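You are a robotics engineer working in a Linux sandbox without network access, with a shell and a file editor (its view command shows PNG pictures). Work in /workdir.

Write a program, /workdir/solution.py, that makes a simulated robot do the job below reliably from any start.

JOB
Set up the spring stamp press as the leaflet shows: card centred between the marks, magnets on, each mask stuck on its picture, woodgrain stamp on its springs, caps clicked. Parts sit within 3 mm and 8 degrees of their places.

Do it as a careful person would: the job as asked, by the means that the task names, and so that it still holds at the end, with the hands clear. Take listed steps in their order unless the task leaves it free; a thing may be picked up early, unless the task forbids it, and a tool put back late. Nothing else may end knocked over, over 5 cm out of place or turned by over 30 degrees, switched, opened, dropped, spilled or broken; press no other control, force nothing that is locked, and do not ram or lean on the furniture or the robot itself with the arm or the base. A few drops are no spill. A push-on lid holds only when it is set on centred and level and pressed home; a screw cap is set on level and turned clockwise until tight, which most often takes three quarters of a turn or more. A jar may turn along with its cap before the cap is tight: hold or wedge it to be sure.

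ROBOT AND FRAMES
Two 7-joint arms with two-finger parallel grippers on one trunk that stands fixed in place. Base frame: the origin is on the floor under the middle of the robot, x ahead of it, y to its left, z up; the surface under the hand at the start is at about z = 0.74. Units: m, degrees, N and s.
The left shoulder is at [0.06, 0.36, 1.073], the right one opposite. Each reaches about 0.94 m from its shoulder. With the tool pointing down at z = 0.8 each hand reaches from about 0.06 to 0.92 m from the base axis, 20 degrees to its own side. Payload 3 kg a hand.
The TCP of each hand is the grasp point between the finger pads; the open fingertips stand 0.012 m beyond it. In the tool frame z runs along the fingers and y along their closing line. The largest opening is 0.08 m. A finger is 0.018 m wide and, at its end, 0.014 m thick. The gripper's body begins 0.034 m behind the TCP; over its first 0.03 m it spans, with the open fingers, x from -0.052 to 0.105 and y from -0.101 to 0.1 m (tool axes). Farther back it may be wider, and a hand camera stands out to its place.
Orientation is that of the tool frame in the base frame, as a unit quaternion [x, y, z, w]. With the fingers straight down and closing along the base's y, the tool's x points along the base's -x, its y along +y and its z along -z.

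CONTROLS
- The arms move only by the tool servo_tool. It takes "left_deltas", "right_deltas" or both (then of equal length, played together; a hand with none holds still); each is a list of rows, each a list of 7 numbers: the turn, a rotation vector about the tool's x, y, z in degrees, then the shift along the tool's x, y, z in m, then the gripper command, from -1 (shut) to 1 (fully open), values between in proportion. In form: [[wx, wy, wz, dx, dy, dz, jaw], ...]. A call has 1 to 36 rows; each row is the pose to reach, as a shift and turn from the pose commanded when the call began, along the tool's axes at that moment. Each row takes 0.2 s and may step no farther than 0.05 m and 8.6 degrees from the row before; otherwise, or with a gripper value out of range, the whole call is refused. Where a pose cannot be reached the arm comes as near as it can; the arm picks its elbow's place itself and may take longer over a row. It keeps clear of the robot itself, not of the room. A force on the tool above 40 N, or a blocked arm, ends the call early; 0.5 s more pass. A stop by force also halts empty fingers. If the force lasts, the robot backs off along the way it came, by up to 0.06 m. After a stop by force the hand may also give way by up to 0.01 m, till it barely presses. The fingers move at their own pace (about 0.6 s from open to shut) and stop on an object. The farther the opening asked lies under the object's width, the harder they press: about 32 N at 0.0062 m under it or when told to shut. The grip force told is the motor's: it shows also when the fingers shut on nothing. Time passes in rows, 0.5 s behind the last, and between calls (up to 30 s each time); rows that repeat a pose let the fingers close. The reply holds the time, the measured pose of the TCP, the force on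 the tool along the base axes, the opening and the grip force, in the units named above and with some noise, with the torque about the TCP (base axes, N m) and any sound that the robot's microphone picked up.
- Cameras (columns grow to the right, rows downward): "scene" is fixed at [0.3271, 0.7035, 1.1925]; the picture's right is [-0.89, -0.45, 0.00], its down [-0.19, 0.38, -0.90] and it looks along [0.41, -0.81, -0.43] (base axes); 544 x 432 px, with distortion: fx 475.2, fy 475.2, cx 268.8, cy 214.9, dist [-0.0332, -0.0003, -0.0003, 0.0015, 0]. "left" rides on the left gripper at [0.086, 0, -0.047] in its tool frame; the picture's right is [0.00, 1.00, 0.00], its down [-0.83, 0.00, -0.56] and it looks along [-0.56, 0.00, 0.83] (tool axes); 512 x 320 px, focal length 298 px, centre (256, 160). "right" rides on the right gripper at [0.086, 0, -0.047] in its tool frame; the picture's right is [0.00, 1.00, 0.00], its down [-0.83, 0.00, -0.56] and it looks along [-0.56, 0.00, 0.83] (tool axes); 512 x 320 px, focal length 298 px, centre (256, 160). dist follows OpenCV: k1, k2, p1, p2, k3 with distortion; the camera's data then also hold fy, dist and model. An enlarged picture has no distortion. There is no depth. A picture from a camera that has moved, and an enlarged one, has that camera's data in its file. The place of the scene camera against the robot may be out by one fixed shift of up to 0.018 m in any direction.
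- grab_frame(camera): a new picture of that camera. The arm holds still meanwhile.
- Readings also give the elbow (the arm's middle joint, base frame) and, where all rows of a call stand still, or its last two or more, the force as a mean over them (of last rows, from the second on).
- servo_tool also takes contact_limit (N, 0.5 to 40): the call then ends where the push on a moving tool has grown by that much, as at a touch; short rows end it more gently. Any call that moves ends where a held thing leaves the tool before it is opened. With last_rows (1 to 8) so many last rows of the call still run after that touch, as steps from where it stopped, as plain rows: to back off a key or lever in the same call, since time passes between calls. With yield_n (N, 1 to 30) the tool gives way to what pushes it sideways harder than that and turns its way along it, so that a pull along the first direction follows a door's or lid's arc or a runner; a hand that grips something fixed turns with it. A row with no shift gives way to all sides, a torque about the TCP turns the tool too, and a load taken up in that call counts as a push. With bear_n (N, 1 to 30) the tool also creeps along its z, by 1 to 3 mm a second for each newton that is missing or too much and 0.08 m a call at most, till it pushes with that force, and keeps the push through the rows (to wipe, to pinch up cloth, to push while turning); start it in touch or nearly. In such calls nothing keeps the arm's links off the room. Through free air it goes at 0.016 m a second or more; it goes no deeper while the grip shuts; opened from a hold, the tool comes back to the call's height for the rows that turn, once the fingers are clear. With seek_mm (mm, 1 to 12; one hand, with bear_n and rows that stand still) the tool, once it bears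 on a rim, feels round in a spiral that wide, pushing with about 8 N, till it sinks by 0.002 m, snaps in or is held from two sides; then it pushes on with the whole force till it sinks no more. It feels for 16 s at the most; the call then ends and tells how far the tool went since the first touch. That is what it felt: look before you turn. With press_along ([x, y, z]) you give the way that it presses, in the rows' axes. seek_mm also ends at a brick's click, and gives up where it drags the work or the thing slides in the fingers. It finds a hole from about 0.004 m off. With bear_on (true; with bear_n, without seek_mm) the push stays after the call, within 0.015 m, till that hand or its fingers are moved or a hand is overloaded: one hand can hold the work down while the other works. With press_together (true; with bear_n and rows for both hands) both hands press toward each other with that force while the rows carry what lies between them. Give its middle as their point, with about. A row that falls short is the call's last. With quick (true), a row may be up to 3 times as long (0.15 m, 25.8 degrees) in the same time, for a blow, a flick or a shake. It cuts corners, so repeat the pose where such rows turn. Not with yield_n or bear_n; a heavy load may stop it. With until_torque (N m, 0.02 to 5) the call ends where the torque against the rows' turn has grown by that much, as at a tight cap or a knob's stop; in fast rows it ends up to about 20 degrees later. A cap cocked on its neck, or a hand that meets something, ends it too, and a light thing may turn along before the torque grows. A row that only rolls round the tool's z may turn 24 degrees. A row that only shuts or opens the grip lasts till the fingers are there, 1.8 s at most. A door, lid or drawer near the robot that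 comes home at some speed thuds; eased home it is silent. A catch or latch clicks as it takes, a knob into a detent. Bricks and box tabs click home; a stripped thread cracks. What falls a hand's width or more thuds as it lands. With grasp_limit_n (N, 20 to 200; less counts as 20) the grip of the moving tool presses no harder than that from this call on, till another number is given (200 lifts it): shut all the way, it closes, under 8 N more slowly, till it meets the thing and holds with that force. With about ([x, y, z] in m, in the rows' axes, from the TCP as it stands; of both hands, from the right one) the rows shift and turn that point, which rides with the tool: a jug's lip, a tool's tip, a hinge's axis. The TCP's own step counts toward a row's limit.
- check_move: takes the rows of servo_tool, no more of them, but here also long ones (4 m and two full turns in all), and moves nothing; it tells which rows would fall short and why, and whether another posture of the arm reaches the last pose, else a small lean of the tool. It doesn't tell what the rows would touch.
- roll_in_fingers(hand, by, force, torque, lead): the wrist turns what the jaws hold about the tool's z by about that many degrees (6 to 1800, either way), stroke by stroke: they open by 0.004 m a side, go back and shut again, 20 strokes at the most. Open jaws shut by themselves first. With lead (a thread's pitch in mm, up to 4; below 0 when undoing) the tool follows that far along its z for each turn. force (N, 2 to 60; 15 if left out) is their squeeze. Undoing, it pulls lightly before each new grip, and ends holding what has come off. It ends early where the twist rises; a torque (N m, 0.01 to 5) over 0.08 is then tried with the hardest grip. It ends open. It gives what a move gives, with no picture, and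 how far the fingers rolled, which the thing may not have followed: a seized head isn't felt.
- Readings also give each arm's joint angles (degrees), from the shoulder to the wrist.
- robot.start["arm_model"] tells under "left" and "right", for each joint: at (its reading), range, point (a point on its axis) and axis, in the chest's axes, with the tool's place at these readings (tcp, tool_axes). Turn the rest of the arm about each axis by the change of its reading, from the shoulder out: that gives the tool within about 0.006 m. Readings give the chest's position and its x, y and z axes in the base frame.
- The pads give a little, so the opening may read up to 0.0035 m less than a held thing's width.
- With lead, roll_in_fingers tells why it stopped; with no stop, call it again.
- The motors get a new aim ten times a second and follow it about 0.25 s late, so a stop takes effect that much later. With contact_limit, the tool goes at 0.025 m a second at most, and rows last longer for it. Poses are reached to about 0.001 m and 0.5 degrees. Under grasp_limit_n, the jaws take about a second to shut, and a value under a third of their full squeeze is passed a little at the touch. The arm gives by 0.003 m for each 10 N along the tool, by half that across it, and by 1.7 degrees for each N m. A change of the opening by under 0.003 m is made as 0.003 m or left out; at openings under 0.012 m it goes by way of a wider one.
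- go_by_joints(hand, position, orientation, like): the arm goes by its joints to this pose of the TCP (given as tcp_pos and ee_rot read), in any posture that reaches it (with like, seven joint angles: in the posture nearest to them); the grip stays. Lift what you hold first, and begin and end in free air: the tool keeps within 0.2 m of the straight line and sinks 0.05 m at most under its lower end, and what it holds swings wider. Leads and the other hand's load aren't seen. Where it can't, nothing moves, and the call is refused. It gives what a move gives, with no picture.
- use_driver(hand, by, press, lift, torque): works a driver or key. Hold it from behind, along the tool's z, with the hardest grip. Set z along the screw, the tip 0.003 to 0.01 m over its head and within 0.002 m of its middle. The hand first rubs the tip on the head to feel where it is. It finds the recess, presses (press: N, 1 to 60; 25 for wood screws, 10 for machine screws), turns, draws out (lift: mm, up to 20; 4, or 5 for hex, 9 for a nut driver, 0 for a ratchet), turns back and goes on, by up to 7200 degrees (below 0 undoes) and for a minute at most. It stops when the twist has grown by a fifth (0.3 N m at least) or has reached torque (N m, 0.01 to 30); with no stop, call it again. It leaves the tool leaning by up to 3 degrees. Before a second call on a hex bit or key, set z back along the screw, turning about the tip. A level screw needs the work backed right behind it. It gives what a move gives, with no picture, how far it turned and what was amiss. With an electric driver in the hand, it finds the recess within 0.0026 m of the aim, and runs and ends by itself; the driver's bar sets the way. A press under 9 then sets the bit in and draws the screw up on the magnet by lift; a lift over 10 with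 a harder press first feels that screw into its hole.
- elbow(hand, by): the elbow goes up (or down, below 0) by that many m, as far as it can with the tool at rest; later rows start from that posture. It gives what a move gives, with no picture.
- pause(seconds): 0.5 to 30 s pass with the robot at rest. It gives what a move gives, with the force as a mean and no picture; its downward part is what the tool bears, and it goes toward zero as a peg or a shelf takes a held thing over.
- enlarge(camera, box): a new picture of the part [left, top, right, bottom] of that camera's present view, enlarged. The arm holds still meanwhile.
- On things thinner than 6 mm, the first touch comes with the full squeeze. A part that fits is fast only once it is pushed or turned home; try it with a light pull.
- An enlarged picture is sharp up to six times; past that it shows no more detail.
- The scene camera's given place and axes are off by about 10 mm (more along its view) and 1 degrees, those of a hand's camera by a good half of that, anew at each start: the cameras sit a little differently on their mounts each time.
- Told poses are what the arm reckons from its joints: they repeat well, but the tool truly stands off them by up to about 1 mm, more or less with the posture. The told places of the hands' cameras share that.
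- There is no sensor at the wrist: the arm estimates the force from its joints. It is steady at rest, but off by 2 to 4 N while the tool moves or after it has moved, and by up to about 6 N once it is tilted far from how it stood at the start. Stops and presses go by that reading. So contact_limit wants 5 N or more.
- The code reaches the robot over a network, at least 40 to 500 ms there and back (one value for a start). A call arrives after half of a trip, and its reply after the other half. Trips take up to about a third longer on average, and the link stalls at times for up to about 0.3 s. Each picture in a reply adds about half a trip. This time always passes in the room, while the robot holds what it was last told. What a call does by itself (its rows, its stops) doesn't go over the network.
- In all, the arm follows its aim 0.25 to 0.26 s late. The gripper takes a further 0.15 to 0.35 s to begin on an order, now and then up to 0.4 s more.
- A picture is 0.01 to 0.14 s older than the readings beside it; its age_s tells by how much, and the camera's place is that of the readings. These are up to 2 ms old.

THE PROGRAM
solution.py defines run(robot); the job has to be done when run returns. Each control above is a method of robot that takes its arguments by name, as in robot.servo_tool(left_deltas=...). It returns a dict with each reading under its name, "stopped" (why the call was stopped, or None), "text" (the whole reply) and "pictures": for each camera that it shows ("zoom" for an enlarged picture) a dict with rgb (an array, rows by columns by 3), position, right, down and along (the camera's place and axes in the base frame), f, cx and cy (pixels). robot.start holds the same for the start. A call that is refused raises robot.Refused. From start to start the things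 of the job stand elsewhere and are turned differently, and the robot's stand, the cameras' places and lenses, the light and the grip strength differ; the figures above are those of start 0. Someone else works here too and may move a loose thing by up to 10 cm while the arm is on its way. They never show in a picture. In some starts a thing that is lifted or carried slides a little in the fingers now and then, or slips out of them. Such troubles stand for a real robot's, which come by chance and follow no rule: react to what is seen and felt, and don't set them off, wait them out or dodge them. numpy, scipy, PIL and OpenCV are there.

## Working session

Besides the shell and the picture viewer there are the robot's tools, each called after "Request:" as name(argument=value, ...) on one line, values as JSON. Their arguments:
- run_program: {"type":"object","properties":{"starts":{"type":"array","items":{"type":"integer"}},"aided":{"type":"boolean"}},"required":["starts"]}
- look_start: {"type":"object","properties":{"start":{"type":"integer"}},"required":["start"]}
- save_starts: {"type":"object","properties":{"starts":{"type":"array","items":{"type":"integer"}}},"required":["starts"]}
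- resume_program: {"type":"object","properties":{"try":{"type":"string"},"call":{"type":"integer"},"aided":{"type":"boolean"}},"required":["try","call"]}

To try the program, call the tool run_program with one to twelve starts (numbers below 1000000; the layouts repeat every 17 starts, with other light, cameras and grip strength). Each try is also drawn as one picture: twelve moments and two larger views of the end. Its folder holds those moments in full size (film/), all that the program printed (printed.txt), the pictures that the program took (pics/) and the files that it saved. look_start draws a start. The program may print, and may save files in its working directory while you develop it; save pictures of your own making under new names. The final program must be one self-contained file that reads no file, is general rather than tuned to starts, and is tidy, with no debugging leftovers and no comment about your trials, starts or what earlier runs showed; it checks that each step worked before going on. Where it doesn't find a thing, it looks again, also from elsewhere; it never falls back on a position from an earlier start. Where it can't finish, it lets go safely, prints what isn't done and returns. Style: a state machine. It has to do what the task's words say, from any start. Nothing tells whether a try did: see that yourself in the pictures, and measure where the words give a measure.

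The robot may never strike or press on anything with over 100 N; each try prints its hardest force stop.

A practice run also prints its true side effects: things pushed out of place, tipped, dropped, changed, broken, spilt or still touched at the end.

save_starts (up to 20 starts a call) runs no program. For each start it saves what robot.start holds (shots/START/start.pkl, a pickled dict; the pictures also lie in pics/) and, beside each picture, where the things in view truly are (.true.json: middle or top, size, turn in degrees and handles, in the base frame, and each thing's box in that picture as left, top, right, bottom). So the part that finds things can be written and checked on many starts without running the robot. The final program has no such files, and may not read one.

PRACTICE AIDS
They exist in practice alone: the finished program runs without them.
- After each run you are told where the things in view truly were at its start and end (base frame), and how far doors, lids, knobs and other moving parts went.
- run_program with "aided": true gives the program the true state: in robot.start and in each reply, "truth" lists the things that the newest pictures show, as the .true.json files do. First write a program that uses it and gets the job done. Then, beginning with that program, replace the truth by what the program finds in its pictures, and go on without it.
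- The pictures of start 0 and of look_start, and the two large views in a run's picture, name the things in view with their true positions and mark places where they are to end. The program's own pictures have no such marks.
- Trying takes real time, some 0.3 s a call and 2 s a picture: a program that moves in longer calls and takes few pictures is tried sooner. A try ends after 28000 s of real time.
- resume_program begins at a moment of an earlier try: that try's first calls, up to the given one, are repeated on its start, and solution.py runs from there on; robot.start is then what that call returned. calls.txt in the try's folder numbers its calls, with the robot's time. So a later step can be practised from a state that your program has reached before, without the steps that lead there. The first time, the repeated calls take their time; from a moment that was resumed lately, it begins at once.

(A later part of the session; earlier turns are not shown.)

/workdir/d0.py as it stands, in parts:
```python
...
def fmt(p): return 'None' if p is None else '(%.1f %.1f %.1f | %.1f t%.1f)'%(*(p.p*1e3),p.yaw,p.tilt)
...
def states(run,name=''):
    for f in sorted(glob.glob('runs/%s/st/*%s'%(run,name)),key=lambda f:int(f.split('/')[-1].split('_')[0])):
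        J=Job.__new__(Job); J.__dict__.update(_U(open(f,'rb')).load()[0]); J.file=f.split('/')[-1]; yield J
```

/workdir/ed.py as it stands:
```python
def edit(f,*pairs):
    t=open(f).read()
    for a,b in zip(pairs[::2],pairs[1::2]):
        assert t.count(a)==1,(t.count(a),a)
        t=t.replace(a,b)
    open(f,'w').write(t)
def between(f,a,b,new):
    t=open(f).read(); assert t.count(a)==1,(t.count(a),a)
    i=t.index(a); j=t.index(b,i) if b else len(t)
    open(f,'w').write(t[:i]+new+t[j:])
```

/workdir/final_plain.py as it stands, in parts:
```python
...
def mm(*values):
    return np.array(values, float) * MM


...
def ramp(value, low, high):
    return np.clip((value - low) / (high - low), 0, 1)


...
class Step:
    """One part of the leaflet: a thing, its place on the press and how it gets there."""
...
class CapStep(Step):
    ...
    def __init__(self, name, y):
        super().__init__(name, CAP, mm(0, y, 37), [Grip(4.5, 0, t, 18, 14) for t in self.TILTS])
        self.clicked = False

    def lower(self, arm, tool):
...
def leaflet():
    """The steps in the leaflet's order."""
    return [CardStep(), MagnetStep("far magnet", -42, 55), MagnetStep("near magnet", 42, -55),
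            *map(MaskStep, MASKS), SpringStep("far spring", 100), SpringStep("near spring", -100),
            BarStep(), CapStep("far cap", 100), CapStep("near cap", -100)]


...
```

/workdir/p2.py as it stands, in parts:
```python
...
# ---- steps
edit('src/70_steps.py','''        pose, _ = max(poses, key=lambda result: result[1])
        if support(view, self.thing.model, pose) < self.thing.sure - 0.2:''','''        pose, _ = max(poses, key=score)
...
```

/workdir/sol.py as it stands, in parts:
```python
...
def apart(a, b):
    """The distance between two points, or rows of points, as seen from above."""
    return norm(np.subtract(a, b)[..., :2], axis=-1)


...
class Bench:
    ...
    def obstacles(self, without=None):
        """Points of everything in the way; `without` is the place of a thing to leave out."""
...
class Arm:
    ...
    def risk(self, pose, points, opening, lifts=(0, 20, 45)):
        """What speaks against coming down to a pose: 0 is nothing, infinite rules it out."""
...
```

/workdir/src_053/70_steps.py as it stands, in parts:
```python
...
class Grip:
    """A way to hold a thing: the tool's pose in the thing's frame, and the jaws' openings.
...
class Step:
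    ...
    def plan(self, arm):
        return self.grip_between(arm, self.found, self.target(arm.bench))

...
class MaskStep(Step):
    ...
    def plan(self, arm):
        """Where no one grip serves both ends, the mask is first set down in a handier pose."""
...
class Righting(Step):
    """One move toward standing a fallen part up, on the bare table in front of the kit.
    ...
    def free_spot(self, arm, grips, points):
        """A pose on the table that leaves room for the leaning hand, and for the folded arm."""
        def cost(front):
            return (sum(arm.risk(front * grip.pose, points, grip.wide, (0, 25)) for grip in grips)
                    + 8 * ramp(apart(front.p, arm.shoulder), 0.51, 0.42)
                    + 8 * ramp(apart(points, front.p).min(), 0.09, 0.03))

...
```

```bash
cd /workdir && cat > e_.py <<'E'
from ed import *
edit('src/70_steps.py',"arm.shoulder), 0.51, 0.42)","arm.shoulder), 0.58, 0.49)")
E
python3 e_.py && ./build && cat > t77.py <<'E'
from d0 import *
for run in ('053_start73','053_start72','053_start66','051_start0','051_start7','051_start12','050_start41','050_start44'):
    for J in list(states(run,'stand_up'))[-1:]:
        a=J.arm; st=J.steps[0]; m=Righting(st); th=st.thing
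        g=[Grip(m.TIPS,0,l,2*th.radius,16) for l in m.LEANS]; pts=a.bench.obstacles(without=st.found.p); pts=pts[apart(pts,st.found.p)>.04]
        f=m.free_spot(a,g,pts); print(run,fmt(f),'d%.0f'%(apart(f.p,a.shoulder)*1e3),[round(float(a.risk(f*x.pose,pts,x.wide,(0,25))),1) for x in g],flush=True)
for J in list(states('053_start72','pick'))[-1:]:
    a=J.arm; st=J.steps[0]; print(J.file,st.name,fmt(st.found))
    for tips,slack in ((4.5,14),(4.5,8),(9,14),(9,8)):
        st.grips=[Grip(tips,0,t,18,slack) for t in st.TILTS]; r=st.plan(a); print(tips,slack,r and fmt(r[1]),flush=True)
E
timeout 60 python3 t77.py; grep -n "fell short" -B3 runs/053_start73/log.txt | cut -c1-130 | head -8
```

```text
053_start73 (437.4 -173.3 739.1 | 26.3 t0.0) d421 [103.0, 103.0]
053_start72 (380.0 125.6 739.2 | 56.6 t0.0) d582 [103.0, 103.0]
053_start66 (431.2 115.2 738.2 | 52.0 t0.0) d603 [103.0, 104.6]
462_pick far cap (701.7 -166.1 739.8 | 0.0 t0.0)
4.5 14 None
4.5 8 None
9 14 (701.2 -168.1 763.7 | -105.0 t160.0)
9 8 (701.2 -168.1 763.7 | -105.0 t160.0)
85- 741 #426     feel short 6.2  [1.1, -1.1, -0.2]
86- 744 #428 STAND (746.4 -103.6 753.8 | -90.0 t90.0) [ 0.4  -0.92  0.  ]  -> find
87- 749 #431 find:far cap (445.4 -48.3 756.1 | -108.7 t90.0) ?
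88: 760 #437 !! stand_up:far cap Trouble('the right arm fell short')
89- 767 #443   check None None card (-0.2 0.3 1.0 | 0.1 t0.0) press (667.5 46.6 755.1 | -88.5 t0.0) -> find
90- 773 #448 find:far cap (443.9 -44.6 752.1 | -166.0 t90.0) ?
91: 783 #454 !! stand_up:far cap Trouble('the right arm fell short')
92- 790 #460   check None None card (-0.2 0.3 1.0 | 0.0 t0.0) press (667.4 46.9 755.1 | -88.5 t0.0) -> find
```

```bash
cd /workdir && cat > e_.py <<'E'
from ed import *
edit('src/70_steps.py',"8 * ramp(apart(front.p, arm.shoulder), 0.58, 0.49)","16 * ramp(apart(front.p, arm.shoulder), 0.58, 0.42)",
"""CAP, mm(0, y, 37), [Grip(4.5, 0, t, 18, 14) for t in self.TILTS])
        self.clicked = False
""",'''CAP, mm(0, y, 37))
        self.clicked = False

    def plan(self, arm):
        """Close beside the press, it can be taken only by its upper half."""
        for tips in (4.5, 9):
            self.grips = [Grip(tips, 0, tilt, 18, 14) for tilt in self.TILTS]
            plan = super().plan(arm)
            if plan:
                return plan
        return None
''')
E
python3 e_.py && ./build && cat > t78.py <<'E'
from d0 import *
for run in ('053_start73','053_start72','053_start66'):
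    for J in list(states(run,'stand_up'))[-1:]:
        a=J.arm; st=J.steps[0]; m=Righting(st); th=st.thing
        g=[Grip(m.TIPS,0,l,2*th.radius,16) for l in m.LEANS]; pts=a.bench.obstacles(without=st.found.p); pts=pts[apart(pts,st.found.p)>.04]
        f=m.free_spot(a,g,pts); print(run,fmt(f),'d%.0f'%(apart(f.p,a.shoulder)*1e3),flush=True)
for run in ('053_start72','053_start68','053_start71'):
    for J in list(states(run,'pick'))[-1:]:
        a=J.arm; st=J.steps[0]; old=Step.plan(st,a); new=CapStep(st.name,st.place.p[1]*1e3); new.found=st.found; r=new.plan(a)
        print(run,st.name,old and fmt(old[1]),r and fmt(r[1]),flush=True)
print([s.name for s in leaflet()])
E
timeout 60 python3 t78.py; python3 -m py_compile solution.py; grep -n "time\b\|open(\|pickle\|GUARD\|truth\|import " solution.py; awk 'length>101{print FILENAME": "FNR": "length}' solution.py; tail -4 solution.py; diff solution.py final_plain.py
```

```text
053_start73 (437.4 -53.3 739.1 | 39.1 t0.0) d486
053_start72 (380.0 125.6 739.2 | 56.6 t0.0) d582
053_start66 (431.2 115.2 738.2 | 52.0 t0.0) d603
053_start72 far cap None (701.2 -168.1 763.7 | -105.0 t160.0)
053_start68 near cap (675.6 -262.5 761.7 | -165.0 t175.0) (675.6 -262.5 761.7 | -165.0 t175.0)
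053_start71 near cap (766.4 -251.0 761.4 | -165.0 t175.0) (766.4 -251.0 761.4 | -165.0 t175.0)
['card', 'far magnet', 'near magnet', 'maple mask', 'beech mask', 'birch mask', 'small acorn mask', 'large acorn mask', 'far spring', 'near spring', 'stamp bar', 'far cap', 'near cap']
6:import contextlib
7:import itertools
9:import cv2
10:import numpy as np
11:from numpy.linalg import norm
12:from scipy import ndimage
13:from scipy.optimize import least_squares
14:from scipy.sparse.csgraph import connected_components
15:from scipy.spatial import cKDTree
16:from scipy.spatial.transform import Rotation
solution.py: 674: 102
solution.py: 683: 105
solution.py: 1753: 103
solution.py: 2043: 104


def run(robot):
    Job(robot).run()
1614c1614
<         super().__init__(name, CAP, mm(0, y, 37))
---
>         super().__init__(name, CAP, mm(0, y, 37), [Grip(4.5, 0, t, 18, 14) for t in self.TILTS])
1617,1625d1616
<     def plan(self, arm):
<         """Close beside the press, it can be taken only by its upper half."""
<         for tips in (4.5, 9):
<             self.grips = [Grip(tips, 0, tilt, 18, 14) for tilt in self.TILTS]
<             plan = super().plan(arm)
<             if plan:
<                 return plan
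<         return None
< 
1664c1655
<                     + 16 * ramp(apart(front.p, arm.shoulder), 0.58, 0.42)
---
>                     + 8 * ramp(apart(front.p, arm.shoulder), 0.51, 0.42)
```

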